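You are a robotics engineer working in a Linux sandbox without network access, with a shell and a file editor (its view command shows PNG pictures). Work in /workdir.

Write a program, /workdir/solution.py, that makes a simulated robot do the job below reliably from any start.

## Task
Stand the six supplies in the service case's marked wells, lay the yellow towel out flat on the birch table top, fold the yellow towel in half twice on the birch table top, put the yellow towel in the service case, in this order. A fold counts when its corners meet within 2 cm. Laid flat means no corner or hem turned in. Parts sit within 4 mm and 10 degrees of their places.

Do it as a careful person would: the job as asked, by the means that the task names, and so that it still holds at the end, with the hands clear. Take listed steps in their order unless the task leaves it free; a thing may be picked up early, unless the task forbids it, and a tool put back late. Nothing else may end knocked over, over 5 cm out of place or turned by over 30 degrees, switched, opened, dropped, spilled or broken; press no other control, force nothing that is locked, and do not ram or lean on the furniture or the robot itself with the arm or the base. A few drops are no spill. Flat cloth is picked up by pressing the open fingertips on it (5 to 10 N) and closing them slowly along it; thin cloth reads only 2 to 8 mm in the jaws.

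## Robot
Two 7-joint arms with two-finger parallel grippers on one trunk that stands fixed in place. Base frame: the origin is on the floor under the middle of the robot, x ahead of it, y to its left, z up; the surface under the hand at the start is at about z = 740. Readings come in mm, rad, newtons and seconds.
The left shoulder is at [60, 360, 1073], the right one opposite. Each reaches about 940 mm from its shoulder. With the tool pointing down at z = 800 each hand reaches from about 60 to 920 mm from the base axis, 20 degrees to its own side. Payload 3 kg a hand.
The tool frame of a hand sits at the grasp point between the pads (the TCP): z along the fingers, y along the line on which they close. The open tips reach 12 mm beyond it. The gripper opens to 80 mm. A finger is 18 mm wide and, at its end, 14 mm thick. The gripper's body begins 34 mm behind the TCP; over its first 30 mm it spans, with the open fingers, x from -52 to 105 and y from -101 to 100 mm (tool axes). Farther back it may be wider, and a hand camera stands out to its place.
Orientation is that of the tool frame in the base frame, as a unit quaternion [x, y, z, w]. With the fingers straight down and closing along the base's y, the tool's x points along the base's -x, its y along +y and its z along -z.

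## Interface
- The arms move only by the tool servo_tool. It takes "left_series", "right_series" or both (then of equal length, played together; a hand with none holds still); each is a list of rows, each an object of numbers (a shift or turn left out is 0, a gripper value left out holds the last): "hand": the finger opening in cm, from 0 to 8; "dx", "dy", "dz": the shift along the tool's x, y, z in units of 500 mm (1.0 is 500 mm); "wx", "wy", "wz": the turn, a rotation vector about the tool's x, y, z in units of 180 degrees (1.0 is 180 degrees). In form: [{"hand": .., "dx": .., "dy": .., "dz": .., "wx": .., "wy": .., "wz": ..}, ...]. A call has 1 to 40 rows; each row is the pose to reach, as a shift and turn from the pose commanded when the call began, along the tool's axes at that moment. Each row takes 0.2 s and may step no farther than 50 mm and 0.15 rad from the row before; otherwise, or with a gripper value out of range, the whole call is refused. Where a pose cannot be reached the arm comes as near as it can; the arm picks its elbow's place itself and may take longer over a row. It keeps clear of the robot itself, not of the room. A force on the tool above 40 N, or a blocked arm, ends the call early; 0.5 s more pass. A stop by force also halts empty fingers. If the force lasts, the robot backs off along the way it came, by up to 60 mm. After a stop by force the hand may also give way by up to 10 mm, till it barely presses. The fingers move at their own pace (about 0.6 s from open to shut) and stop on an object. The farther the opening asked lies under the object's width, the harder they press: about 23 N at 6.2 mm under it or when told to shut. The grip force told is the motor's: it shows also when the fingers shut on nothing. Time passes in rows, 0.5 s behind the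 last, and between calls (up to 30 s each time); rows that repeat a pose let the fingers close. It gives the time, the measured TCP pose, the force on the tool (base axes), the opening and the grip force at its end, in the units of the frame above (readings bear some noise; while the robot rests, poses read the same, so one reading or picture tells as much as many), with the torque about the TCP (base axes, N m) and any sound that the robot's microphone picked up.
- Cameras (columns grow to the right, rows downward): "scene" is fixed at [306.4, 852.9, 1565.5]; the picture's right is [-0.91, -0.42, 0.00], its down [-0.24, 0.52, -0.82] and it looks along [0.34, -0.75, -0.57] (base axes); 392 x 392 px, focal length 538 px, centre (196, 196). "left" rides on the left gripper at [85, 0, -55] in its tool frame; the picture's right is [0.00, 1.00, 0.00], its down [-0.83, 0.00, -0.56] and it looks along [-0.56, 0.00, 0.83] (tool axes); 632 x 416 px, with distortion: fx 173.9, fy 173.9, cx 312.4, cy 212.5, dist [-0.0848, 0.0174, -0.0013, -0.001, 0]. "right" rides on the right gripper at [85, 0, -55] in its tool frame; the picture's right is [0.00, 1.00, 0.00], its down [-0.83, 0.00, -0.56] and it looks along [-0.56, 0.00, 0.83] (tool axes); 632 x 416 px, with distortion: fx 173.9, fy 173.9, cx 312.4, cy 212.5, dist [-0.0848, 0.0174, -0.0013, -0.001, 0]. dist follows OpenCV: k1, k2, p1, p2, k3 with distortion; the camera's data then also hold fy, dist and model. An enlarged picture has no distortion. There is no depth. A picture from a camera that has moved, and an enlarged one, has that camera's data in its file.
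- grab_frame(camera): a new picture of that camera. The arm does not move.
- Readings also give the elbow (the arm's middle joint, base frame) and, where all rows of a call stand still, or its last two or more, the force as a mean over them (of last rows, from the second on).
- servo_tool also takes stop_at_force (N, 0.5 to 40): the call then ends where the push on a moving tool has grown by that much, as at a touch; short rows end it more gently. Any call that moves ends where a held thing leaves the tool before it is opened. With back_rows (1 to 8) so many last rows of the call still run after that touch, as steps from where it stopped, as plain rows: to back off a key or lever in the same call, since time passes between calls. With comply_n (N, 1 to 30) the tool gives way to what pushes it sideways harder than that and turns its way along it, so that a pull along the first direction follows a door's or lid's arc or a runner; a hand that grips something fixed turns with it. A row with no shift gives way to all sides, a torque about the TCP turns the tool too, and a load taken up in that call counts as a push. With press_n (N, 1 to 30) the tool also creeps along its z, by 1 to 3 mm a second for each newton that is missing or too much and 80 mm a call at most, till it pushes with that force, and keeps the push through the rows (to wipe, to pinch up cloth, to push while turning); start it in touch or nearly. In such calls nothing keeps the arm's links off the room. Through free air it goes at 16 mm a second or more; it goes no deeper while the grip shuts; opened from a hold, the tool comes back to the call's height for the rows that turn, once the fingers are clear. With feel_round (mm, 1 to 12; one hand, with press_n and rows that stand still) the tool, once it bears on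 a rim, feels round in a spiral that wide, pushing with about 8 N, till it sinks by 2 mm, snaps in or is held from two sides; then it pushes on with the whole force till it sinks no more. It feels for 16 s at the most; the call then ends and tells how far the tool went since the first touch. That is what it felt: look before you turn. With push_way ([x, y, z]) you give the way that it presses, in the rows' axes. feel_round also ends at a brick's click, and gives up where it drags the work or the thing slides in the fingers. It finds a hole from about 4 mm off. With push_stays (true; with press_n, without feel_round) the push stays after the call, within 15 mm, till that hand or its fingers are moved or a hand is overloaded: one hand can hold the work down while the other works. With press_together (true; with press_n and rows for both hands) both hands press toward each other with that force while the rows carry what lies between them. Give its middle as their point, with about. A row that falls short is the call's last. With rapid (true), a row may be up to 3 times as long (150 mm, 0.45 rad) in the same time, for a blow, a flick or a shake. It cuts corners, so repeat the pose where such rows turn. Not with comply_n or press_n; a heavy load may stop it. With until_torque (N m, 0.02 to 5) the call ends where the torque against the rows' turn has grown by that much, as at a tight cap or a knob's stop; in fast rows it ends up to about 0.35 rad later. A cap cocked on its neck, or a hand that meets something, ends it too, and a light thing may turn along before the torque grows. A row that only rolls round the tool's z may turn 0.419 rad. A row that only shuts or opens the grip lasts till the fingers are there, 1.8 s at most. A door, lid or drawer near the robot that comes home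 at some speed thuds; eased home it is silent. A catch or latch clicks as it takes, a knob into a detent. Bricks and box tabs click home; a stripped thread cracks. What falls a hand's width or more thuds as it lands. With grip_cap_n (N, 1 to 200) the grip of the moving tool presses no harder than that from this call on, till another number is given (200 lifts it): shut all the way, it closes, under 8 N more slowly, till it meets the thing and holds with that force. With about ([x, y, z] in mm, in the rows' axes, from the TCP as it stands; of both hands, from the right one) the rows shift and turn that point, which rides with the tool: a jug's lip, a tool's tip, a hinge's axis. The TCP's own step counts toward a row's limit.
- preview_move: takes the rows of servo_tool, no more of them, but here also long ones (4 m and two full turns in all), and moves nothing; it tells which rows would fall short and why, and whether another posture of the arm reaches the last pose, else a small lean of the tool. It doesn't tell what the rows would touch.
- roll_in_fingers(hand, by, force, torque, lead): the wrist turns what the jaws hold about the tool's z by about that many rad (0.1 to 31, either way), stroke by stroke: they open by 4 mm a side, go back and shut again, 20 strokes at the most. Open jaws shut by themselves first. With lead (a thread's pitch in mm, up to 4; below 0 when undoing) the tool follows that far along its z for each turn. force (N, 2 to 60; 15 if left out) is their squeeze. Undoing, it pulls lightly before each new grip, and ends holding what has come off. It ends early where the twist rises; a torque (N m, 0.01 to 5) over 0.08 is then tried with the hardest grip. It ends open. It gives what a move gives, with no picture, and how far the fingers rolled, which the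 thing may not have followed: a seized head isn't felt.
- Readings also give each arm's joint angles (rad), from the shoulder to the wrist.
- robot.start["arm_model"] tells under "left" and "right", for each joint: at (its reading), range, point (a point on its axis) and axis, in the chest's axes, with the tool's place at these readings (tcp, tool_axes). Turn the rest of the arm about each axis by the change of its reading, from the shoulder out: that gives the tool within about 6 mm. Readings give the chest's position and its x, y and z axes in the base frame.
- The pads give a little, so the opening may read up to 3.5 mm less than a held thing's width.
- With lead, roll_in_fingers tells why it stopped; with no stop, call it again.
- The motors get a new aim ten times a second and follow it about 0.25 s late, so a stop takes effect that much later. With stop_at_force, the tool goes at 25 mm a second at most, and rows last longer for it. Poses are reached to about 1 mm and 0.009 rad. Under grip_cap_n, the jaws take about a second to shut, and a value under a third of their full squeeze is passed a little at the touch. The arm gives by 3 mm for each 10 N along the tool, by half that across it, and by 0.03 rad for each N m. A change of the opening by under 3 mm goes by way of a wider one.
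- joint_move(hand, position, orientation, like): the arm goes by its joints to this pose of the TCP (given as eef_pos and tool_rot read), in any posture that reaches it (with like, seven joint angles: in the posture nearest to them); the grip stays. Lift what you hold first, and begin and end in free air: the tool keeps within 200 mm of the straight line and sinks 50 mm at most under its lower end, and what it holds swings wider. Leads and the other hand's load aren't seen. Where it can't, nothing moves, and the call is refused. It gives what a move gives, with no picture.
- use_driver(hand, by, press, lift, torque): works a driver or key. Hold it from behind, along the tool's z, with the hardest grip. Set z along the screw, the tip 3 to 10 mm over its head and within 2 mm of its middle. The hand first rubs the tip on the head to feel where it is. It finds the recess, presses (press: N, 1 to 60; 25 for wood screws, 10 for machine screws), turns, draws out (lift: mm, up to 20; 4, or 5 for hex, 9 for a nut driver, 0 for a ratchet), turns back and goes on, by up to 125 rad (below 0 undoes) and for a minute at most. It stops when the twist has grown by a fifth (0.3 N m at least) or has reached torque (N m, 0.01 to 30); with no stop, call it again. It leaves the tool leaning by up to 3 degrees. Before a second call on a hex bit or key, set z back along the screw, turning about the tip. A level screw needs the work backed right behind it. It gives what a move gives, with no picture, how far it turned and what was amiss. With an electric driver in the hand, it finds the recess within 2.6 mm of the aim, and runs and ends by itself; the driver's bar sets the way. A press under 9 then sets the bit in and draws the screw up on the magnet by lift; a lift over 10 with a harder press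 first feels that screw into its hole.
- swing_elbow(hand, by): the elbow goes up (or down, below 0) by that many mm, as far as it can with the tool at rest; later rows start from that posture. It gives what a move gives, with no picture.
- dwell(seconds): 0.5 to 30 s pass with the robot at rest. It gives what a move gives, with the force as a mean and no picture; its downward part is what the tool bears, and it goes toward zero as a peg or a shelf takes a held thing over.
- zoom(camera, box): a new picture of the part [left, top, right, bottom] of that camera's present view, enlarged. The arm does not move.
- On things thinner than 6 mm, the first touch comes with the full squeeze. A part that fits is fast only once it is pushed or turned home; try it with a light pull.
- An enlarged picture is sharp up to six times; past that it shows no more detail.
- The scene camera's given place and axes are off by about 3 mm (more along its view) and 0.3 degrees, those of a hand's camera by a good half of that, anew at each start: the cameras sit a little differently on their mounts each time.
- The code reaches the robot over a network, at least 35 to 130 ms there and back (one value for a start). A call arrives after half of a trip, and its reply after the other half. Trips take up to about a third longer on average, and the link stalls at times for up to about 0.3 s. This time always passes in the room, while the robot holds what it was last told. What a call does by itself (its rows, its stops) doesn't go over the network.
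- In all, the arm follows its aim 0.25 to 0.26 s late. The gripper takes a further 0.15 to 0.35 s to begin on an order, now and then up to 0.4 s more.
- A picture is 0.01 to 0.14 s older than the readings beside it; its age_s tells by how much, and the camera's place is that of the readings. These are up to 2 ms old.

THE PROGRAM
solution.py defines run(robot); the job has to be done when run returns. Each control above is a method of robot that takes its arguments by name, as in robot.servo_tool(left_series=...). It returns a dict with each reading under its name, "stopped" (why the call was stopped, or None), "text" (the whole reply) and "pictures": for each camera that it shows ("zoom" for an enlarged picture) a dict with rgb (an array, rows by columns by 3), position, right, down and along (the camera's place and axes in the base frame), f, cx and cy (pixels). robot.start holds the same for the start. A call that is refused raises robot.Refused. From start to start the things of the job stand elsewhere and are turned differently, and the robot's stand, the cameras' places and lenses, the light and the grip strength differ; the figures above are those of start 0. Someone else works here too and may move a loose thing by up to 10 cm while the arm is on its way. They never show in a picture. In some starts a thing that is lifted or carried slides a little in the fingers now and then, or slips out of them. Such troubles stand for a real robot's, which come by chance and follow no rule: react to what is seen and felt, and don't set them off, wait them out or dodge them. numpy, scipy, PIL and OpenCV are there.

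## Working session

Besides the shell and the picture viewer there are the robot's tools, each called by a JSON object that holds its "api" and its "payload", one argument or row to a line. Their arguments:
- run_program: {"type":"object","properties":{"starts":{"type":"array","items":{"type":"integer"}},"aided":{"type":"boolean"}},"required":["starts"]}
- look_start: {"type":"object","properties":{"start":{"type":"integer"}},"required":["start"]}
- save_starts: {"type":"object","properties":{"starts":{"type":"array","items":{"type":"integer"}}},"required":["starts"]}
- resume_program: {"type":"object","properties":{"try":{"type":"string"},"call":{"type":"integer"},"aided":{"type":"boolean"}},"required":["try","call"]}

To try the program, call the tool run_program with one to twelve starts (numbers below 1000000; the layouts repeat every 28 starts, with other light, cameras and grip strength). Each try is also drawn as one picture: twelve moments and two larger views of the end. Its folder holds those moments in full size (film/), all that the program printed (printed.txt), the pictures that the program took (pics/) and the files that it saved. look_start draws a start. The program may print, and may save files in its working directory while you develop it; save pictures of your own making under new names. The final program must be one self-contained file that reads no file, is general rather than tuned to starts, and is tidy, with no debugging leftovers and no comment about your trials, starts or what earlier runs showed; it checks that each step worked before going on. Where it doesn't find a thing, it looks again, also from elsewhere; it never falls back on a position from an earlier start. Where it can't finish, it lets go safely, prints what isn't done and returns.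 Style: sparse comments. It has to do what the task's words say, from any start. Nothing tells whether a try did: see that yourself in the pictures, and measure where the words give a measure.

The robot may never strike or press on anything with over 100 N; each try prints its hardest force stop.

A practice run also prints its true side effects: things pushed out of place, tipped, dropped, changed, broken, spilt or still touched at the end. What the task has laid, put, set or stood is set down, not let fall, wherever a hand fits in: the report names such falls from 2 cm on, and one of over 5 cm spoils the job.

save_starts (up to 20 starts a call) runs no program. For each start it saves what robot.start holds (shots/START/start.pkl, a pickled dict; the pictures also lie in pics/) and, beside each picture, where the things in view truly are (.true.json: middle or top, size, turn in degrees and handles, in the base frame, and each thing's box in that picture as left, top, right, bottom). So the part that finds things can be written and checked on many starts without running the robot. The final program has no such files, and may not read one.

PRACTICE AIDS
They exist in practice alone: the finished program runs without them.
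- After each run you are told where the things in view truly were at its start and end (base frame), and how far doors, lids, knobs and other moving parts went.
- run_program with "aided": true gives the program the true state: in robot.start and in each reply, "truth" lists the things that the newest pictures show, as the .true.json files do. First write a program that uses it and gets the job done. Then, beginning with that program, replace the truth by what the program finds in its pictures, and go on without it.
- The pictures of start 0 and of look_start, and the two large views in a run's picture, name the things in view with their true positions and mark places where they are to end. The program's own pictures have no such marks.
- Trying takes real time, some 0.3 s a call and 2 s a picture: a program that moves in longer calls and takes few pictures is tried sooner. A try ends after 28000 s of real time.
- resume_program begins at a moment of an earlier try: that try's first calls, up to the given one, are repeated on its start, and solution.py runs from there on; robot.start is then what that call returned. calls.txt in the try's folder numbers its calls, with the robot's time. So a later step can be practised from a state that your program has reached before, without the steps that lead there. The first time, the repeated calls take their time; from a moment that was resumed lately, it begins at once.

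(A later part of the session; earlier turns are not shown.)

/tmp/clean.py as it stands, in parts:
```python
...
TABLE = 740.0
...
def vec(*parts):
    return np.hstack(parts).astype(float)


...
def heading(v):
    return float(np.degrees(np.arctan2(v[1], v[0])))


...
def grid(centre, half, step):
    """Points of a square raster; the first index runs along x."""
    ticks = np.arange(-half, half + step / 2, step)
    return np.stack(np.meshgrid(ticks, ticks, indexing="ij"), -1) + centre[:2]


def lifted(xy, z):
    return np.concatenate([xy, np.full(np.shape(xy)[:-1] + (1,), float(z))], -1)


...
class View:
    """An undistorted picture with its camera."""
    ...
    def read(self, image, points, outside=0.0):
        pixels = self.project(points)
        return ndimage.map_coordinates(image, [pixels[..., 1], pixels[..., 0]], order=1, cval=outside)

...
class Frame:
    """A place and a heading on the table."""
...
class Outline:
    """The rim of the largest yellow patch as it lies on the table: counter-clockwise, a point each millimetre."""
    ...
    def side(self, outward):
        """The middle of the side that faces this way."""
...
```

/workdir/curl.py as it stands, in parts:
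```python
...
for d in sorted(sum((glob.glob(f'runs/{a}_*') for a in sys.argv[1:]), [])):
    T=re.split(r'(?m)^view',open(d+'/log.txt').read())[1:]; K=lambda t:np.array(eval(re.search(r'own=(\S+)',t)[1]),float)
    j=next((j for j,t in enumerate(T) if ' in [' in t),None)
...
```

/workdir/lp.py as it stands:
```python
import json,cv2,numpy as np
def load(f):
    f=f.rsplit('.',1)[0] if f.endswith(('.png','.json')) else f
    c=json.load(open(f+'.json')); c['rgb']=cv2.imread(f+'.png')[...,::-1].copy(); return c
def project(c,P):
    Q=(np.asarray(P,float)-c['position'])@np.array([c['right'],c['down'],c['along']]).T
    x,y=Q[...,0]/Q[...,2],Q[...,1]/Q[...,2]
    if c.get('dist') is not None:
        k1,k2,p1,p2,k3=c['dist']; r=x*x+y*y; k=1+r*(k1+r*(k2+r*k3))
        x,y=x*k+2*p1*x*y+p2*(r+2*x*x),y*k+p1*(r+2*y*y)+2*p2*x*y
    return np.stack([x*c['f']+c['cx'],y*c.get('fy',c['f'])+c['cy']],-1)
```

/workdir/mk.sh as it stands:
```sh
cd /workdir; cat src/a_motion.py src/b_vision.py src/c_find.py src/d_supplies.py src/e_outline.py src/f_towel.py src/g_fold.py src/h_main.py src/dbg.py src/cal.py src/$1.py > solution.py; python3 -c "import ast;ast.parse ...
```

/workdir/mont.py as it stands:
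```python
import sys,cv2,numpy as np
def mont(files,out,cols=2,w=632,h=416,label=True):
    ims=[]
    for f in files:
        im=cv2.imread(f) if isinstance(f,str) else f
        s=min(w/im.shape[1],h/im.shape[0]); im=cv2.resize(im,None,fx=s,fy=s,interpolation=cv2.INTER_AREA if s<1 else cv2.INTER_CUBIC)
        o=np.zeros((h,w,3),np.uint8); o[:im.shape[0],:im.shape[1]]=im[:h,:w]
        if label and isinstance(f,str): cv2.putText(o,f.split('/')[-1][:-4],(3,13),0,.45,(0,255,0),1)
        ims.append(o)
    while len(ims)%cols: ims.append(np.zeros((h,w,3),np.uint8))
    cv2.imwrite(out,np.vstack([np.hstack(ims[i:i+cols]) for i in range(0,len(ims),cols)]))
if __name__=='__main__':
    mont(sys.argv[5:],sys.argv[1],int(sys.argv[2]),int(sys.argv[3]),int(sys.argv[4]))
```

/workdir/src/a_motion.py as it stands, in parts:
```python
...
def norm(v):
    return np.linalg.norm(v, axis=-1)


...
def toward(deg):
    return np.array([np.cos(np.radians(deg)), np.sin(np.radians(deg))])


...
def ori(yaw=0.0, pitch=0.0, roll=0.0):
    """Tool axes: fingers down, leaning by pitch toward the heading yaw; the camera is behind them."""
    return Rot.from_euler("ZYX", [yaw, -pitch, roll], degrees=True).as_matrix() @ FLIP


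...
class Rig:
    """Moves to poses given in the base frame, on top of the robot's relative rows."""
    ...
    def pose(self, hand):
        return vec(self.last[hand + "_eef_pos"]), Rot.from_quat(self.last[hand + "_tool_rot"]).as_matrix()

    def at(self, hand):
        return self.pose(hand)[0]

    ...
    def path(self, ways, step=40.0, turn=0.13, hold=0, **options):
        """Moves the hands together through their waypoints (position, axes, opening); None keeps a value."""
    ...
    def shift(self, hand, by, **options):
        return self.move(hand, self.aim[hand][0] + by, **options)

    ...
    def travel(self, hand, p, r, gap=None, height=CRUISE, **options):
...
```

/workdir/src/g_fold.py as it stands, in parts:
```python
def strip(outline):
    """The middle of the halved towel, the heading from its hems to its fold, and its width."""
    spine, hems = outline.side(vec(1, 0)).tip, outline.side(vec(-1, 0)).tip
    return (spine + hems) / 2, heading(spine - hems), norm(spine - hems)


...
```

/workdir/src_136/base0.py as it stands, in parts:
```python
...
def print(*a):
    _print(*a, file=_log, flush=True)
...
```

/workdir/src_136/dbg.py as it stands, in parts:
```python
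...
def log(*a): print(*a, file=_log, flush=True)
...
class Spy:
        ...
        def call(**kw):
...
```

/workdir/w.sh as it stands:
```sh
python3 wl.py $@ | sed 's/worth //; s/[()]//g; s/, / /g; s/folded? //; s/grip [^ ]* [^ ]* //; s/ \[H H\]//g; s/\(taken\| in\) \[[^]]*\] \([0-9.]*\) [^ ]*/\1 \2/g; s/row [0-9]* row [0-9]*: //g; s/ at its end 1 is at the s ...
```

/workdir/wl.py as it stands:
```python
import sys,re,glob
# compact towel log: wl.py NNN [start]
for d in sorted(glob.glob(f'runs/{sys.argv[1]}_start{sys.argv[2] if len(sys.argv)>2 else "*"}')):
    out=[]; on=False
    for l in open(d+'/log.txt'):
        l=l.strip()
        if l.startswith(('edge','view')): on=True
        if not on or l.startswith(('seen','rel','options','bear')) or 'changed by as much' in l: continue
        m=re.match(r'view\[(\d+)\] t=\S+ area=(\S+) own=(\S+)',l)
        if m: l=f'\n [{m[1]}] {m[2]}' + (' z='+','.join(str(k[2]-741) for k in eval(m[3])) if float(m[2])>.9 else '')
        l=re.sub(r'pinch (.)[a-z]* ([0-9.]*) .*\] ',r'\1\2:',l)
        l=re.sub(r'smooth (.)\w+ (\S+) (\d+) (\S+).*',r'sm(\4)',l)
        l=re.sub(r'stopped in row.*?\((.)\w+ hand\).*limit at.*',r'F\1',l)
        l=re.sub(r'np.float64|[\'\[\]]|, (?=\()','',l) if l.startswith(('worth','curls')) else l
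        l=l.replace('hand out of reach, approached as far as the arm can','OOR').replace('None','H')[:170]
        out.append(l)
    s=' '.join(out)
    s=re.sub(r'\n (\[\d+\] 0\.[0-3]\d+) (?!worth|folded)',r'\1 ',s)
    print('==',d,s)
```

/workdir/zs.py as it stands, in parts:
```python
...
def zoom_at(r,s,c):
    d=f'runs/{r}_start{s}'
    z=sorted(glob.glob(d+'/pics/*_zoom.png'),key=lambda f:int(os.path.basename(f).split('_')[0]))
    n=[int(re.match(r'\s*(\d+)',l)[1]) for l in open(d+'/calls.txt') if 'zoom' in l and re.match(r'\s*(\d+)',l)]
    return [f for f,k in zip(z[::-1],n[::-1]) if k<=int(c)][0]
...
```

```bash
cd /workdir && sed -i 's/| cut -c1-300/| sed "s\/mark [a-z ]*True [^ ]* \/\/g; s\/\\^\\^.*\/\/" | cut -c1-330/' w.sh; sh w.sh 136 38; sh w.sh 136 40; sh w.sh 136 45 | tail -8
```

```text
== runs/136_start38 edge 238.0 248.39020219136353 
 [157] 0.194 c3:93 -0.6c2:12 -0.1c0:4 0.1c3:9 -0.0 5 93 105 r0.11:3.2 
 [168] 0.483 [172] Fl 
 [179] 0.469 c3:11 0.0c1:5 0.6c2:3 0.9 2 251 263 [184] stopped in row 1 right hand: the held thing left the tool; the commanded pose is now the measured one r4:0.0 r8:2.1 
 [209] 0.476 l6:2.9 taut 373 2.9 2.0 [H -45] 
 [224] 0.566 
 [227] 0.572 r3.5:2.6 taut 298 2.9 2.6 
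 [251] 1.002 z=0,0,0,2 c0:1 0.9c1:18 -0.2c2:3 0.9c3:1 0.9 1 297 312 smc1:15 
 [264] 0.997 z=0,0,0,2 c0:2 0.8c1:17 0.2c2:3 1.0c3:3 0.9 1 296 309 hem 1 -3 311 r6:2.9 l6:2.8 taut 298 2.8 2.9 
 [293] 1.011 z=0,0,0,2 c0:1 0.9c1:13 0.2c2:3 0.9c3:3 0.9 1 301 314 smc1:15 
 [304] 1.010 z=0,0,0,2 c0:1 0.8c1:14 0.1c2:3 0.9c3:2 1.0 1 300 315 hem -1 -87 312 r6:2.8 l6:2.9 taut 294 2.9 2.8 
 [333] 1.011 z=0,0,0,2 c3:2 0.9c0:1 0.8c1:15 -0.1c2:3 0.9 1 295 313 smc1:16 
 [344] 1.007 z=0,0,0,2 c3:1 1.0c0:1 0.9c1:14 -0.0c2:3 0.9 1 297 314 hem 1 0 297 r6:2.8 l6:2.8 taut 292 2.8 2.8 
 [373] 1.013 z=0,0,0,2 c3:1 1.0c0:2 0.8c1:12 0.1c2:2 0.8 1 298 313 smc1:12 
 [384] 1.007 z=0,0,0,2 c3:1 0.9c0:2 0.9c1:13 0.2c2:3 0.8 1 297 312 hem -1 -1 313 [389] Fr r6:2.7 l6:2.7 taut 296 2.7 2.7 
 [415] 1.016 z=0,0,0,2 c3:2 1.0c0:2 0.9c1:15 0.1c2:3 0.9 1 295 313 smc1:15 
 [426] 1.015 z=0,0,0,3 c3:2 1.0c0:2 0.8c1:13 0.2c2:3 0.8 1 300 313 hem 1 3 313 r6:3.0 l6:2.6 taut 295 2.6 3.0 
 [455] 1.016 z=0,0,0,2 c3:2 0.9c0:1 0.9c1:13 0.1c2:3 0.9 1 301 314 smc1:13 
 [466] 1.014 z=0,0,0,2 c3:2 1.0c0:1 0.9c1:13 0.2c2:4 0.8 1 300 314 hem -1 -1 314 r6:3.0 l6:2.8 taut 296 2.8 3.0 
 [495] 1.017 z=0,0,0,2 c3:2 0.9c0:1 0.8c1:15 -0.0c2:3 0.8 1 297 315 smc1:14 
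 [507] 1.016 z=0,0,0,2 c3:2 0.9c0:2 0.9c1:15 0.1c2:3 0.9 1 297 315 hem 1 0 297 r6:2.7 l6:2.5 taut 298 2.5 2.8 
 [536] 1.017 z=0,0,0,2 c3:1 1.0c0:1 0.9c1:12 0.1c2:3 0.8 1 300 315 smc1:12 
 [547] 1.010 z=0,0,0,2 c3:1 1.0c0:1 0.8c1:12 0.1c2:2 0.9 1 299 313 hem -1 -2 313 r6:2.5 l6:2.5 taut 296 2.5 2.5 
 [577] 1.016 z=0,0,0,2 c3:2 1.0c0:2 0.9c1:13 0.0c2:3 0.8 1 300 314 smc1:12 
 [588] 1.011 z=0,0,0,2 c3:3 0.9c0:1 0.9c1:14 0.1c2:2 0.8 1 297 315 hem 1 0 297 r6:2.9 l6:2.8 taut 297 2.8 2.9 
 [617] 1.017 z=0,0,0,2 c3:1 0.9c0:1 0.8c1:12 0.1c2:3 0.8 1 300 315 smc1:12 
 [628] 1.015 z=0,0,0,2 c3:1 0.9c0:1 0.8c1:12 0.1c2:3 0.8 1 299 314 hem -1 -2 315 [633] Fr r6:2.7 l6:4.8 taut 295 2.4 2.7 
 [659] 0.916 z=0,0,0,2 c3:2 0.8c0:2 0.8c1:16 -0.0c2:3 0.5 1 255 263 hem 1 -79 313 r6:2.7 
== runs/136_start40 edge 236.0 248.27875746149743 
 [148] 0.311 c2:2 0.2c0:4 0.7c3:4 0.6c3:82 -0.3 4 80 96 r0.11:1.7 
 [158] 0.511 l6:2.4 taut 374 2.4 1.7 [H -45] 
 [173] 0.500 r3.5:0.3 r6:0.0 r10:2.6 taut 216 2.6 2.6 [H 0] 
 [208] 0.659 c2:8 -0.4c3:2 0.7c0:110 0.8c1:37 -0.2 3 193 201 hem -1 -107 308 r6:2.2 l6:2.7 taut 287 2.6 2.2 
 [239] 0.770 c1:33 0.8c2:1 0.9c3:4 0.6c0:69 0.6 0 203 213 hem 1 15 311 r6:2.7 l6:3.0 taut 301 3.0 2.7 
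 [268] 1.001 z=5,1,2,0 c1:1 0.9c2:2 0.9c3:4 0.9c0:1 0.9 0 306 307 hem -1 -1 306 [273] Fr r6:2.8 l6:2.9 taut 293 2.9 2.8 
 [299] 1.013 z=5,0,3,0 c1:1 0.9c2:2 0.9c3:4 0.8c0:2 0.9 0 314 315 curls c1:1 2c2:2 4c3:4 0c0:2 2 l6:3.0 r6:2.8 [[13,-19,26],[8,-20,9]] 
 [323] 0.506 [159.9 319. ] 0.972 pairs=[316,317,2,2,316,317] strip [-22.7 -64.6] 0.3 
 [337] 0.503 [159.1 317.3] 0.977 pairs=[312,313,2,3,311,314] strip [-1.6 -2.6] 20.0 level 755.1 notch 0 1 1 1 1 1 1 1 18 notch 0 0 1 2 4 6 5 3 2 level 756.0 notch -1 -1 0 2 4 6 4 2 17 notch -2 -1 0 1 6 18 8 2 0 ridge [3.8 3.4] notch 4 7 12 21 38 28 21 16 12 [[38,-29,24],[28,-53,18]] 
 [399] 0.266 [164.1 170.3] 0.934 pairs=[40,4,30,13,16,33] 
 [402] 0.266 c3:3 0.6c1:125 0.4c1:205 0.9c0:142 0.9 1 157 158 r0.04:2.1 
 [420] 0.455 [426] Fl [427] Fl [429] Fl l6:3.2 taut 400 3.1 2.1 [0 0] 
 [440] 0.481 
 [443] 0.485 r3.5:3.6 taut 251 3.1 3.6 [0 H] [461] Fl 
 [468] 0.504 c3:2 1.0c0:5 0.8c0:29 -0.2c2:1 -0.7 3 32 49 r0.06:2.1 
 [483] 0.442 l6:4.0 taut 370 3.6 2.1 [H 0] 
 [498] 0.410 r3.5:2.9 taut 223 3.6 2.8 [511] Fr 
 [523] 0.785 c3:3 0.9c0:3 0.9c1:15 -0.2c2:3 -0.2 3 237 245 hem 1 -98 315 r6:2.5 l6:3.1 taut 275 3.2 2.5 [0 H] 
 [552] 0.936 z=10,0,4,0 c2:2 0.9c3:3 0.9c0:1 -0.5c1:4 0.8 2 293 287 smc0:34 smc0:64 
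 [571] 0.953 z=0,0,4,0 c2:3 0.9c3:2 0.8c0:10 0.6c1:4 0.8 0 298 299 hem -1 -84 298 r6:2.9 l6:5.6 taut 264 2.7 2.8 
 [601] 0.877 c1:17 0.1c2:2 0.9c3:4 0.8c0:26 0.2 3 258 269 hem 1 -3 311 r6:2.7 l6:2.8 taut 294 2.8 2.7 
 [630] 1.006 z=0,0,2,0 c1:0 0.3c2:2 1.0c3:4 0.8c0:3 0.5 1 299 313 smc1:2 
 [641] 1.002 z=0,0,3,0 c1:1 0.5c2:2 0.9c3:5 0.8c0:3 0.5 0 301 313 curls c1:1 1c2:2 4c3:5 0c0:3 -2 l6:2.5 r6:2.9 [[13,-17,29],[-15,31,13]] 
 [248] 0.927 z=1,15,0,0 c3:3 0.7c2:5 0.9c1:7 0.9c0:3 0.7 0 290 293 hem 1 -5 312 r6:3.3 l6:3.0 taut 290 3.0 2.9 
 [277] 1.005 z=1,16,0,5 c3:3 1.0c2:4 0.8c1:8 0.8c0:2 0.8 0 313 312 curls c3:3 4c2:4 0c1:8 14c0:2 2 l6:2.6 r6:2.8 [[16,-19,38],[17,-36,13]] 
 [301] 0.506 [160.9 319.2] 0.966 pairs=[2,6,316,313,317,312] strip [-25.9 -64. ] -0.1 
 [315] 0.503 [159.2 318.5] 0.972 pairs=[3,6,312,309,313,308] strip [-1.2 -1.7] 18.9 level 756.0 notch 22 1 1 1 1 1 2 2 1 notch 1 1 4 11 16 7 3 2 2 ridge [4.2 3.2] notch 11 17 21 26 34 31 23 16 10 [[40,-32,25],[7,-31,11]] 
 [360] 0.259 [162.1 162.3] 0.965 pairs=[8,15,6,23,11,20] case array[622.7  39.3] np.float640.44 6 
 [371] 0.259 [162.2 162.3] 0.965 pairs=[8,15,6,23,11,20] 
 [383] 0.260 [162.4 162.6] 0.966 pairs=[9,15,6,22,11,20] taken 5.7 pairs=[9,14,6,21,11,19] in 5.8 pairs=[17,3,8,23,22,10] 
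 [403] 0.264 [163.  166.7] 0.951 pairs=[16,3,8,22,22,10] END 404
```

```bash
cd /workdir && cat zs.py | head -20; cat > crop.py <<'E'
# crop.py half run:start:call[:corner] ... : rectified crops around a true corner
import sys,re,glob,json,numpy as np,cv2
from lp import *
half=float(sys.argv[1]); ims=[]
for a in sys.argv[2:]:
    r,s,c,k=a.split(':'); d=f'runs/{r}_start{s}'
    L=open(d+'/log.txt').read(); m=re.search(rf'view\[{c}\].*?own=(\S+)',L); K=np.array(eval(m[1]),float)
    n=sum('zoom' in l for l in open(d+'/calls.txt') if int(l.split()[0])<=int(c)+L[:m.start()].count('REFUSED'))
    f=sorted(glob.glob(d+'/pics/*zoom*.png'))[n-1]; cam=json.load(open(f[:-4]+'.json')); im=cv2.imread(f)
    P=K[int(k)] if k!='m' else K.mean(0)
    if k=='q': pass
    t=np.linspace(half,-half,300); G=np.stack(np.meshgrid(t,t,indexing='ij'),-1)+P[:2]
    Q=(np.dstack([G,np.full(G.shape[:2],742.)])-cam['position'])@np.array([cam['right'],cam['down'],cam['along']]).T
    uv=np.float32(Q[...,:2]/Q[...,2:]*cam['f']+[cam['cx'],cam['cy']])
    o=cv2.remap(im,uv,None,cv2.INTER_CUBIC)
    for j,p in enumerate(K):
        q=((P[:2]-p[:2])/half*150+150).astype(int); cv2.circle(o,(q[1],q[0]),2,(255,0,0),-1); cv2.putText(o,str(j),(q[1]+3,q[0]),0,.4,(255,0,0))
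    cv2.putText(o,a,(2,12),0,.4,(0,0,0)); ims.append(o)
while len(ims)%4 and len(ims)>4: ims.append(ims[0]*0)
cv2.imwrite('v/a.png',np.vstack([np.hstack(ims[i:i+4]) for i in range(0,len(ims),4)]))
E
sed -i "s/P=K\[int(k)\] if k!='m' else K.mean(0)/P=K.mean(0)+[60,60,0] if k=='q' else K[int(k)] if k!='m' else K.mean(0)/; /if k=='q': pass/d" crop.py; python3 crop.py 60 136:37:290:1 136:37:320:1 136:37:331:1 136:37:656:1 136:38:251:1 136:38:264:1 136:38:588:1 136:40:641:1
```

```text
import sys,glob,os,re
# zs.py cols w h run:start:call,call ...  -> montage of the zoom at/before that call
def zoom_at(r,s,c):
    d=f'runs/{r}_start{s}'
    z=sorted(glob.glob(d+'/pics/*_zoom.png'),key=lambda f:int(os.path.basename(f).split('_')[0]))
    n=[int(re.match(r'\s*(\d+)',l)[1]) for l in open(d+'/calls.txt') if 'zoom' in l and re.match(r'\s*(\d+)',l)]
    return [f for f,k in zip(z[::-1],n[::-1]) if k<=int(c)][0]
if __name__=='__main__':
    fs=[zoom_at(*a.split(':')[:2],c) for a in sys.argv[4:] for c in a.split(':')[2].split(',')]
    os.system(f'python3 mont.py v/a.png {" ".join(sys.argv[1:4])} '+' '.join(fs))
```

View /workdir/v/a.png

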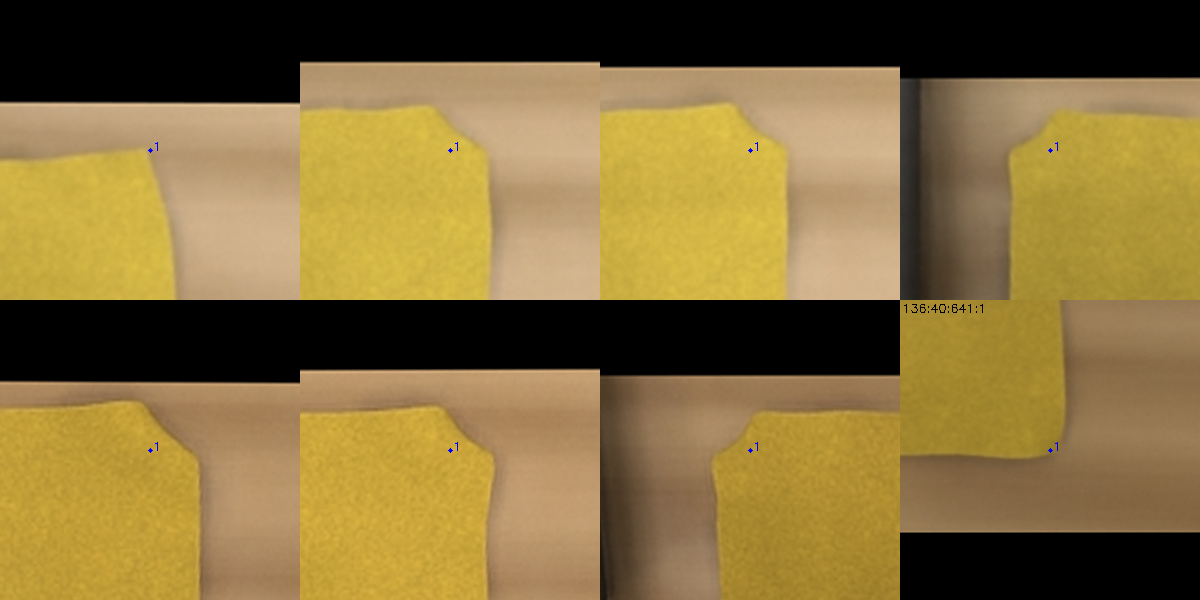

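```bash
cd /workdir && cat > f2.py <<'E'
import sys,re,glob
for d in sorted(sum((glob.glob(f'runs/{a}') for a in sys.argv[1:]),[])):
    L=open(d+'/log.txt').read()
    for m in re.finditer(r'(?s)  level.*?folded\?[^\n]*',L):
        t=m[0]; out=[]
        for l in t.split('\n'):
            l=l.strip()
            if l.startswith('rel'): out.append(re.findall(r'\[\[\S*\]\]',l)[-1].replace('],[','|').strip('[]'))
            elif l.startswith('ridge'): out.append(l.replace(' ',''))
            elif l.startswith('notch'): out.append('n'+','.join(l.split()[1::2]))
            elif l.startswith('grip'): out.append(l.split(' [[')[0].replace(' ',''))
            elif l.startswith('view'): out.append('END '+re.search(r'own=(\S+)',l)[1].replace('],[','|').strip('[]'))
            elif 'stopped' in l: out.append('F')
        k=max(i for i,o in enumerate(out) if o.startswith('ridge'))
        print(d[9:].replace('start',''),' '.join([out[k-3]]+[out[k-1]]+out[k:]))
E
python3 f2.py '136_*'
```

```text
29 n2,3,14,4,2 -144,-75,-10|143,-75,-14|147,-73,-14|-138,-74,-9 ridge[4.2,3.2] -136,-74,-39|135,-76,-43|138,-74,-43|-132,-75,-38 n14,19,39,34,28 grip[4.2,3.2] -136,-74,-39|135,-76,-43|138,-74,-43|-132,-75,-38 END 287,-27,748|291,-28,744|294,-26,741|291,-25,749
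31 n0,3,13,0,0 -144,-80,-12|139,-77,-10|143,-79,-11|-143,-80,-13 ridge[3.6,4.6] -137,-77,-41|131,-78,-39|135,-78,-39|-135,-76,-43 n12,21,33,20,14 grip[3.6,4.6] -137,-77,-41|131,-78,-39|135,-78,-39|-135,-76,-43 END 296,-35,747|311,-32,741|301,-33,741|298,-34,745
36 n1,3,18,4,3 142,-76,-14|133,-71,-1|-142,-78,-11|-143,-77,-14 ridge[3.8,4.7] 135,-77,-43|126,-71,-30|-135,-76,-41|-136,-75,-43 n9,19,34,22,12 grip[3.8,4.7] 135,-77,-43|126,-71,-30|-135,-76,-41|-136,-75,-43 END 302,-33,742|310,-30,741|299,-33,747|298,-32,744
40 n-2,0,6,8,0 -144,-74,-9|129,-82,-12|130,-82,-14|-146,-75,-11 ridge[3.8,3.4] -132,-74,-38|120,-82,-39|129,-81,-43|-134,-75,-39 n4,12,38,21,12 grip[3.8,3.4] -132,-74,-38|120,-82,-39|129,-81,-43|-134,-75,-39 END 298,-25,750|332,-44,741|303,-38,743|300,-37,746
43 n1,2,12,4,1 -145,-74,-12|-147,-74,-14|140,-77,-14|138,-77,-8 ridge[3.9,7.9] -136,-72,-40|-138,-72,-42|136,-76,-42|134,-74,-36 n8,19,34,17,11 grip[3.9,7.9] -136,-72,-40|-138,-72,-42|136,-76,-42|134,-74,-36 END 294,-28,745|292,-28,743|296,-29,743|304,-30,741
44 n1,2,15,2,2 143,-79,-14|138,-75,-1|-140,-77,-12|-140,-75,-14 ridge[5.6,7.8] 137,-76,-42|132,-73,-28|-136,-74,-40|-136,-72,-42 n9,17,50,24,14 grip[5.6,7.8] 137,-76,-42|132,-73,-28|-136,-74,-40|-136,-72,-42 END 303,-36,743|316,-36,741|303,-37,747|303,-35,745
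45 n1,4,16,3,2 -141,-78,-11|-141,-77,-14|148,-75,-14|139,-75,-9 ridge[4.2,3.2] -133,-79,-39|-133,-79,-42|136,-76,-42|128,-76,-37 n11,21,34,23,10 grip[4.2,3.2] -133,-79,-39|-133,-79,-42|136,-76,-42|128,-76,-37 END 295,-32,749|296,-33,741|301,-36,741|316,-35,741
62 n2,7,19,4,0 -147,-78,-14|140,-78,-14|142,-78,-3|-138,-76,-12 ridge[3.3,2.8] -137,-83,-42|133,-78,-42|133,-77,-31|-127,-81,-40 n23,30,32,25,24 grip[3.3,2.8] -137,-83,-42|133,-78,-42|133,-77,-31|-127,-81,-40 END 297,-36,741|318,-41,745|320,-41,741|301,-26,743
62 n-2,-1,6,9,9 138,-80,-14|127,-78,0|-138,-77,-12|-144,-75,-14 ridge[2.1,7.7] 134,-77,-42|119,-76,-28|-131,-75,-40|-135,-74,-42 n9,21,45,35,29 grip[2.1,7.7] 134,-77,-42|119,-76,-28|-131,-75,-40|-135,-74,-42 END 298,-24,741|316,-31,741|296,-21,746|298,-19,743
63 n1,3,16,3,1 -146,-79,-11|142,-76,-14|142,-76,-12|-142,-78,-8 ridge[7.0,5.4] -138,-77,-39|136,-77,-42|135,-78,-40|-134,-76,-36 n13,20,36,19,11 grip[7.0,5.4] -138,-77,-39|136,-77,-42|135,-78,-40|-134,-76,-36 END 295,-33,752|296,-30,748|303,-32,741|295,-29,752
70 n2,4,13,3,2 -143,-79,-7|140,-76,-12|143,-76,-14|-144,-78,-9 ridge[7.2,3.1] -136,-79,-35|133,-80,-40|137,-81,-42|-137,-78,-37 n19,29,35,23,15 grip[7.2,3.1] -136,-79,-35|133,-80,-40|137,-81,-42|-137,-78,-37 END 300,-41,750|313,-40,741|299,-35,741|298,-38,749
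```

```bash
cd /workdir && python3 crop.py 110 136:62:411:q 136:62:678:q 136:40:399:q 136:45:360:q
```

```text
(no output)
```

View /workdir/v/a.png

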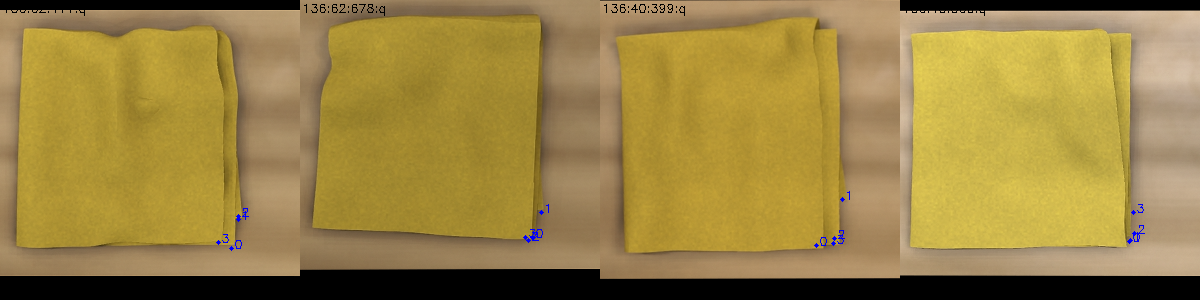

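```bash
cd /workdir && cat > f3.py <<'E'
import sys,re,glob,numpy as np
K=lambda t:np.array(eval(re.search(r'own=(\S+)',t)[1]),float)
for d in sorted(sum((glob.glob(f'runs/{a}_*') for a in sys.argv[1:]),[])):
    T=re.split(r'(?m)^view',open(d+'/log.txt').read())[1:]
    for j,t in enumerate(T[:-1]):
        if ' ridge' in t and ' grip' in t:
            i=max(i for i in range(j) if 'curls' in T[i]); F=K(T[i]); o=[(F[:,:2]@w).argmax() for w in ([-1,-1],[1,-1],[1,1],[-1,1])]
            def s(Q): Q=Q[o]; R=(Q-Q[1]).astype(int); return f"x{R[0,0]},{R[2,0]},{R[3,0]} y{R[0,1]},{R[2,1]},{R[3,1]} z{int(np.ptp(Q[:,2]))} ={np.linalg.norm(Q[:,None]-Q,axis=2).max():.0f}"
            k=next((k for k in range(j+1,min(j+6,len(T)-1)) if ' in [' in T[k]),None)
            print(d[5:].replace('_start',':'),''.join(map(str,o)),'tab',s(K(T[j+1])),re.search(r'folded\? (.*?) pairs',T[j+1])[1],'| bay '+s(K(T[k+1]))+' '+re.search(r'folded\? (.*?) pairs',T[k+1])[1] if k else '')
E
python3 f3.py 129 130 136
```

```text
129:0 1230 tab x9,-3,0 y2,-1,-1 z6 =13 [162.1 163.5] 0.964 | bay x3,-2,3 y2,0,0 z7 =7 [165.1 166. ] 0.949
129:13 1032 tab x14,0,0 y1,2,0 z3 =14 [162.4 163.3] 0.955 | bay x4,1,7 y0,5,3 z5 =8 [164.8 167.5] 0.949
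129:15 0123 tab x5,-4,-1 y1,-4,-4 z6 =11 [161.7 162.8] 0.965 | bay x6,-3,13 y-3,-4,-9 z7 =17 [165.4 168.7] 0.899
129:17 3012 tab x44,-2,43 y-78,6,-86 z2 =102 [187.  205.7] 0.766 
129:4 1230 tab x17,-1,1 y-4,-2,-3 z6 =18 [159.  162.5] 0.955 | bay x7,-3,0 y-5,-2,-3 z6 =11 [165.5 167.5] 0.942
130:30 2103 tab x9,2,18 y0,-4,-2 z17 =23 [162.5 164.8] 0.948 
130:33 1032 tab x6,1,7 y7,-1,0 z8 =11 [161.6 166.5] 0.944 | bay x0,0,9 y1,-1,-7 z9 =13 [164.7 166.2] 0.962
130:34 2301 tab x6,-4,-2 y0,-1,2 z3 =10 [161.5 163.3] 0.964 
130:39 0123 tab x5,0,-1 y2,1,3 z8 =10 [162.3 162.8] 0.964 | bay x2,1,4 y0,0,-1 z7 =7 [161.9 163.1] 0.936
130:42 2301 tab x28,-5,-3 y88,7,8 z2 =92 [161.8 164.5] 0.945 
136:29 2103 tab x3,-4,0 y2,1,3 z8 =10 [161.5 161.9] 0.967 | bay x6,-2,10 y-1,3,4 z9 =13 [161.4 165.9] 0.92
136:31 1230 tab x10,-3,-5 y1,-1,-2 z6 =16 [161.7 165. ] 0.958 | bay x2,-1,2 y-2,-1,-2 z5 =6 [163.1 165.5] 0.938
136:36 1032 tab x8,-4,-3 y3,1,0 z6 =13 [162.  162.9] 0.972 | bay x2,-1,7 y2,3,5 z7 =10 [163.4 164.5] 0.957
136:40 1230 tab x29,-3,-5 y-6,1,13 z9 =40 [164.1 170.3] 0.934 
136:43 3210 tab x8,-4,-2 y-1,1,1 z4 =12 [161.6 164.4] 0.959 | bay x3,-1,3 y0,2,1 z5 =5 [165.4 166.5] 0.95
136:44 1032 tab x13,0,0 y0,1,-1 z6 =14 [161.7 164.5] 0.956 | bay x2,0,3 y-1,1,-2 z7 =7 [165.1 165.8] 0.953
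136:45 3210 tab x15,-5,-6 y1,3,4 z8 =23 [162.1 162.3] 0.965 | bay x3,-3,5 y-1,7,19 z10 =22 [163.  166.7] 0.951
136:62 2103 tab x2,-21,-17 y0,5,15 z4 =24 [160.8 165.5] 0.942 | bay x-3,-18,-6 y-1,15,23 z10 =25 [172.3 177.3] 0.856
136:62 1032 tab x18,0,-2 y-7,5,3 z5 =23 [165.  167.8] 0.919 
136:63 2103 tab x7,-1,-1 y-2,-3,1 z11 =14 [162.3 162.9] 0.97 | bay x2,-1,3 y-1,-2,-1 z12 =12 [163.5 165.3] 0.946
136:70 1230 tab x14,-1,1 y-5,-3,-6 z9 =17 [161.1 163.6] 0.968 | bay x11,2,12 y-8,1,1 z9 =15 [167.5 172.5] 0.911
```

```bash
cd /workdir && cat > rk.py <<'E'
import sys,glob,re,cv2,numpy as np,os
rows=[]
for a in sys.argv[1:]:
    r,s,c=a.split(':'); d=f'runs/{r}_start{s}'
    z=sorted(glob.glob(d+'/pics/*_zoom.png'),key=lambda f:int(os.path.basename(f).split('_')[0]))
    n=[int(l.split()[0]) for l in open(d+'/calls.txt') if 'zoom' in l]
    k=max(i for i,q in enumerate(n) if q<=int(c)+1)+len(z)-len(n)
    rows.append(np.hstack([cv2.resize(cv2.imread(z[k+j]),(230,170)) for j in (-7,-6,-5,-4,-2,0)]))
cv2.imwrite('v/a.png',np.vstack(rows))
E
python3 rk.py 136:45:360 136:40:399 136:62:411 $(for s in 43 36; do echo 136:$s:$(grep -A12 " ridge" runs/136_start$s/log.txt | grep -m1 -o "view\[[0-9]*" | tr -dc 0-9); done)
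```

```text
(no output)
```

View /workdir/v/a.png

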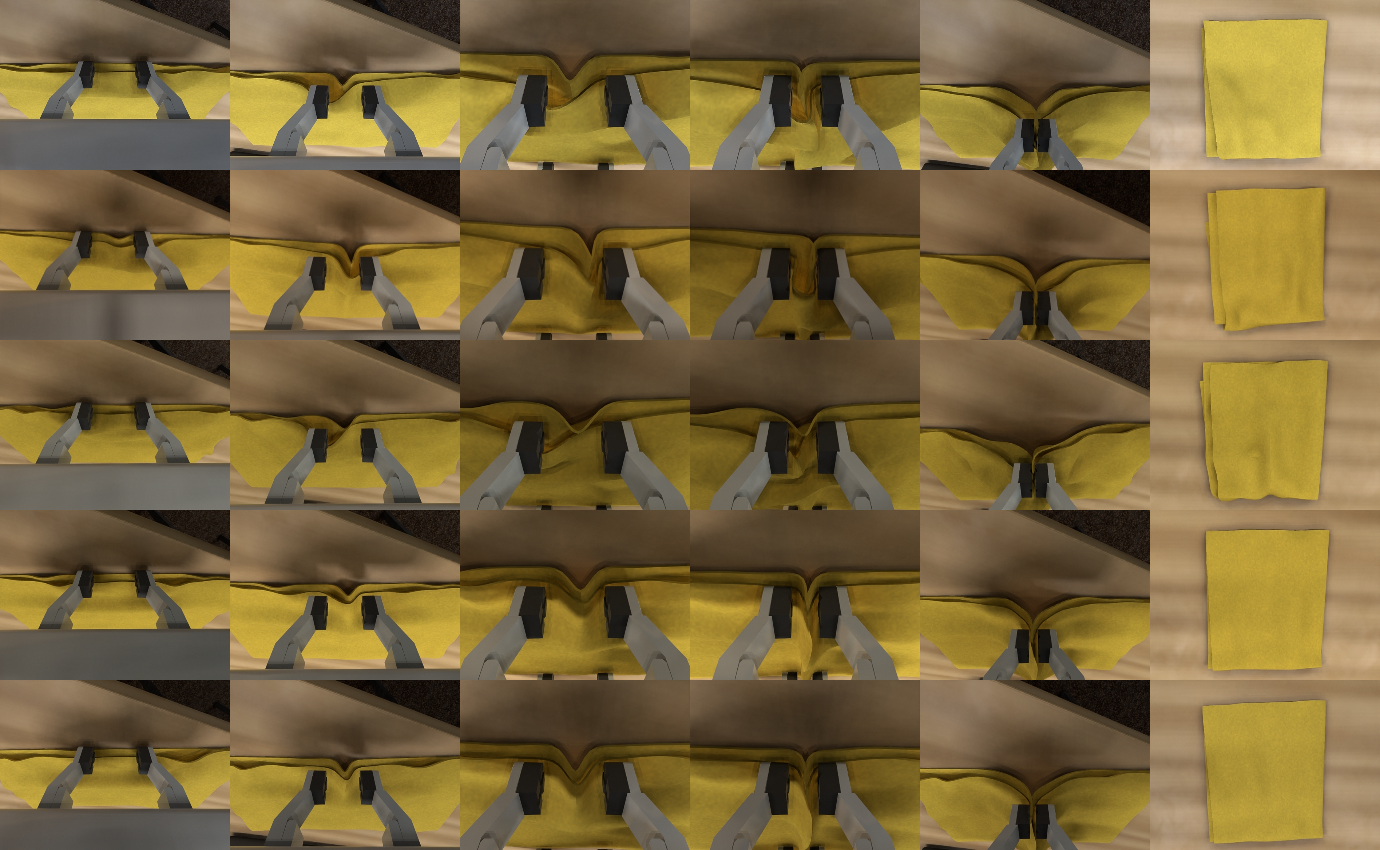

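```bash
cd /workdir
grep -A9 "hem 1 -79 312" runs/136_start62/log.txt | cut -c1-260; grep -E "\[(172|184)\]" runs/136_start38/log.txt | cut -c1-250; grep -E "\[(426|461|511)\]" runs/136_start40/log.txt | cut -c1-250; python3 zs.py 5 260 220 136:38:157,168,170,179,181,209,224,251 136:40:420,423
```

```text
 hem 1 -79 312
  seen [ 322. -339.] c1:6
 pinch right 6 [ 11. -12.   0.] [ 324. -297.  755.] 0.1
  seen [ 322. -339.] c1:6
   [263] stopped in row 5 (right hand): the force on the tool passed its limit at 40 N (the readings are from after the stop); the commanded pose is now the measured one
   [264] stopped in row 4 (right hand): the force on the tool passed its limit at 40 N (the readings are from after the stop); the commanded pose is now the measured one
   [265] stopped in row 4 (right hand): the force on the tool passed its limit at 40 N (the readings are from after the stop); the commanded pose is now the measured one
   [266] stopped in row 5 (right hand): the force on the tool passed its limit at 40 N (the readings are from after the stop); the commanded pose is now the measured one
   [267] stopped in row 4 (right hand): the force on the tool passed its limit at 40 N (the readings are from after the stop); the commanded pose is now the measured one
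   [268] stopped in row 5 (right hand): the force on the tool passed its limit at 40 N (the readings are from after the stop); the commanded pose is now the measured one
   [172] stopped in row 6 (left hand): the force on the tool passed its limit at 42 N (the readings are from after the stop); the commanded pose is now the measured one
   [184] stopped in row 1 (right hand): the held thing left the tool; the commanded pose is now the measured one
   [426] stopped in row 1 (left hand): the force on the tool passed its limit at 46 N (the readings are from after the stop); the commanded pose is now the measured one
   [461] stopped in row 1 (left hand): the force on the tool passed its limit at 40 N (the readings are from after the stop); the commanded pose is now the measured one
   [511] stopped in row 4 (right hand): the force on the tool passed its limit at 40 N (the readings are from after the stop); the commanded pose is now the measured one
```

View /workdir/v/a.png

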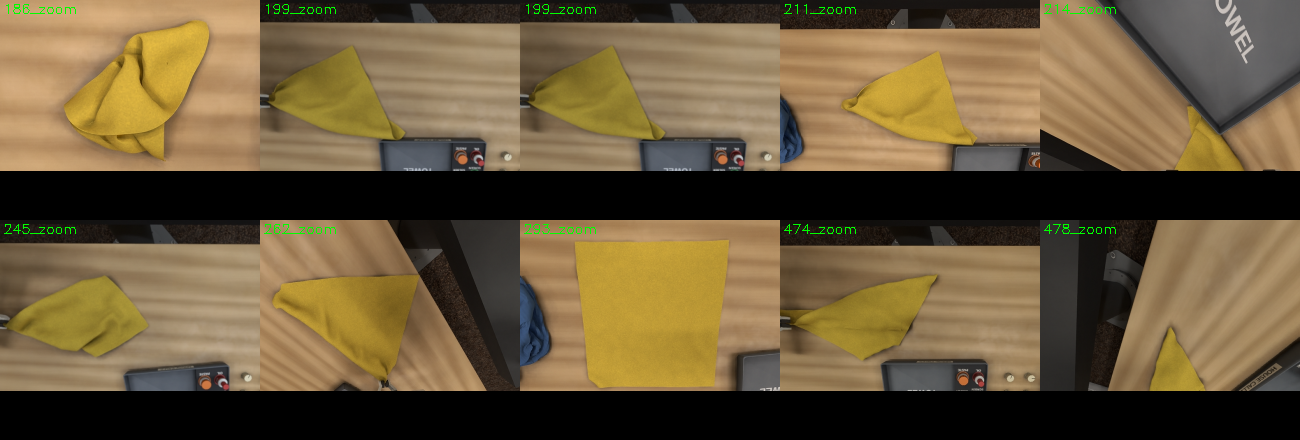

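```bash
cd /workdir && cat lp.py; cat > st.py <<'E'
import sys,re,glob,json,os,numpy as np,cv2
exec(open('/tmp/clean.py').read())
from zs import zoom_at
K=lambda t:np.array(eval(re.search(r'own=(\S+)',t)[1]),float)
def view_at(d,c):
    r,s=d[5:].split('_start'); f=zoom_at(r,s,c); cam=json.load(open(f[:-4]+'.json')); cam['rgb']=cv2.imread(f)[...,::-1].copy(); cam['position']=vec(cam['position'])
    m=re.search(r'calib right \[(.*?)\] \[(.*?)\]',open(d+'/log.txt').read())
    return View(cam,vec([float(a) for a in m[1].split()]),vec([float(a) for a in m[2].split()]))
if __name__=='__main__':
  ims=[]
  for d in sorted(sum((glob.glob(f'runs/{a}_*') for a in sys.argv[1:]),[])):
    T=re.split(r'(?m)^view',open(d+'/log.txt').read())[1:]
    for j,t in enumerate(T[:-1]):
        if ' ridge' in t and ' grip' in t:
            Q=K(T[j+1]); D=np.linalg.norm(Q[:,None]-Q,axis=2).max()
            v=view_at(d,int(re.match(r'\[(\d+)',T[j+1])[1])+1); o=Outline(v); s=o.side(vec(0,-1))
            P=lifted(Frame(s.tip,heading(s.inward))(grid(vec(0,0),95,.5)[180:270]),TABLE+4)
            im=np.dstack([v.read(np.float32(v.rgb[...,k]),P) for k in (2,1,0)]).transpose(1,0,2)[:,::-1]
            im=np.uint8((im*170/np.median(im[...,2])).clip(0,255)).copy()
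            for k,x in enumerate((d[6:].replace('_start',':'),f'{D:.0f}',re.findall(r'level (\S+)',t)[-1])): cv2.putText(im,x,(2,180+18*k),0,.5,(0,0,0))
            ims.append(im)
  while len(ims)%11: ims.append(ims[0]*0)
  cv2.imwrite('v/a.png',np.vstack([np.hstack(ims[i:i+11]) for i in range(0,len(ims),11)]))
E
python3 st.py 129 130 136
```

```text
import json,cv2,numpy as np
def load(f):
    f=f.rsplit('.',1)[0] if f.endswith(('.png','.json')) else f
    c=json.load(open(f+'.json')); c['rgb']=cv2.imread(f+'.png')[...,::-1].copy(); return c
def project(c,P):
    Q=(np.asarray(P,float)-c['position'])@np.array([c['right'],c['down'],c['along']]).T
    x,y=Q[...,0]/Q[...,2],Q[...,1]/Q[...,2]
    if c.get('dist') is not None:
        k1,k2,p1,p2,k3=c['dist']; r=x*x+y*y; k=1+r*(k1+r*(k2+r*k3))
        x,y=x*k+2*p1*x*y+p2*(r+2*x*x),y*k+p1*(r+2*y*y)+2*p2*x*y
    return np.stack([x*c['f']+c['cx'],y*c.get('fy',c['f'])+c['cy']],-1)
```

View /workdir/v/a.png

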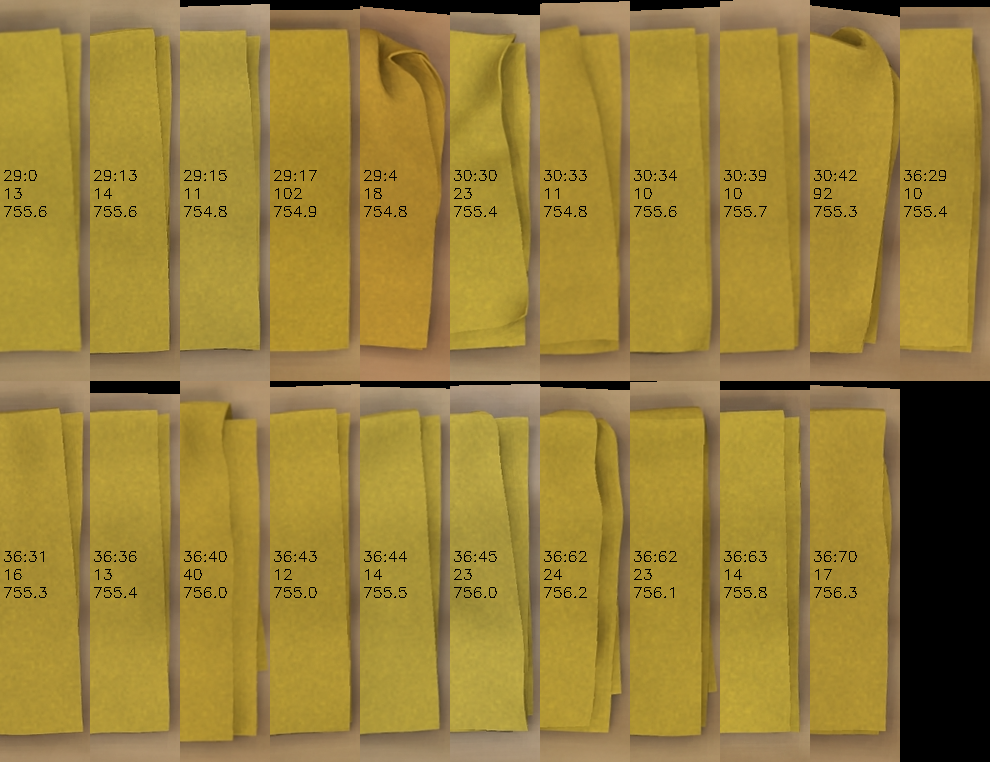

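```bash
cd /workdir && for d in runs/130_* runs/136_*; do grep -B1 -A3 "  level" $d/log.txt | grep -v "^--" | sed 's/  bear \[(\(.*\), \(.*\))\]/\1@\2/; s/  level /L/; s/  notch \S* \(.*\) \S*/(\1)/' | grep -v "rel" | tr '\n' ' ' | sed "s|^|${d: -2} |"; echo; done | grep .
```

```text
30 752.2@3.62 L755.4 (3 4 3 3 2 2 1) 753.6@5.24 (2 3 6 12 17 7 2) 
33 752.3@2.14 L754.8 (1 1 1 1 1 1 1) 754.1@5.5 (2 2 7 15 7 3 2) 
34 752.5@2.4 L755.6 (3 3 3 3 3 3 4) 753.8@5.62 (4 5 10 19 11 5 4) 
39 752.2@2.58 L755.7 (0 0 1 1 1 1 0) 754.0@5.24 (2 2 5 14 11 4 2) 
42 752.3@2.41 L755.3 (1 2 2 2 2 2 2) 753.9@5.14 (2 3 5 14 13 5 3) 
29 752.2@2.79 L755.4 (1 1 1 1 2 2 2) 754.4@5.1 (2 3 8 14 11 4 2) 
31 752.2@2.85 L755.3 (-1 0 0 0 0 -1 -1) 753.9@5.15 (0 3 9 13 4 0 0) 
36 752.4@2.87 L755.4 (3 3 3 3 3 3 3) 754.1@4.9 (2 3 8 18 9 4 3) 
40 752.4@2.64 L755.1 (1 1 1 1 1 1 1) 754.7@6.47 (0 1 2 4 6 5 3) 752.4@2.29 L756.0 (-1 0 2 4 6 4 2) 754.0@6.71 (-1 0 1 6 18 8 2) 
43 752.3@2.96 L755.0 (2 2 2 2 1 1 1) 753.9@5.82 (1 2 6 12 12 4 2) 
44 752.3@2.62 L755.5 (0 0 0 0 0 0 1) 753.7@5.42 (1 2 6 15 7 2 2) 
45 752.3@2.84 L756.0 (1 1 1 1 1 2 2) 753.8@5.75 (1 4 11 16 7 3 2) 
62 752.4@2.13 L756.2 (1 1 1 1 1 1 1) 754.0@6.03 (3 7 12 19 14 4 0) 752.2@2.69 L755.8 (13 12 11 10 10 10 10) (5 5 4 4 4 4 4) 752.1@2.42 L756.2 (1 1 1 1 2 1 2) 755.0@5.26 (1 1 1 0 0 1 1) 752.4@2.72 L756.1 (0 1 2 2 3 4 5) 754.0@5.19 (-1 -1 1 6 14 9 8) 
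63 752.3@2.75 L755.8 (1 1 1 1 2 2 2) 754.0@4.96 (1 3 7 16 10 3 1) 
70 752.5@3.21 L756.3 (2 2 2 2 2 2 2) 754.8@6.24 (3 4 9 13 8 3 2) 
```

```bash
cd /workdir && cat > src/e39.py <<'E'
def run(robot):
    g = Rig(Spy(robot)); h = 'right'
    g.travel(h, vec(276, 32, 790), ori(20), 45)
    def rel(d, **k):
        g.aim[h] = g.pose(h); z = g.at(h)[2]; g.shift(h, vec(d), **k); return round(float(g.at(h)[2] - z - d[2]), 1)
    log('still', *[rel([0, 0, 0]) for _ in range(5)])
    log('up.2', *[rel([0, 0, .2]) for _ in range(10)])
    log('up.5', *[rel([0, 0, .5]) for _ in range(10)])
    log('dn.5', *[rel([0, 0, -.5]) for _ in range(10)])
    log('alt3', *[rel([0, 0, 3 * (-1) ** k]) for k in range(10)])
    log('slide', *[rel(vec(16.5 * toward(20) * (-1) ** k, 0), step=2, hold=1) for k in range(14)])
    log('slide4', *[rel(vec(4 * toward(20), 0), step=2, hold=1) for k in range(10)])
E
sh mk.sh e39
```

```text
(no output)
```

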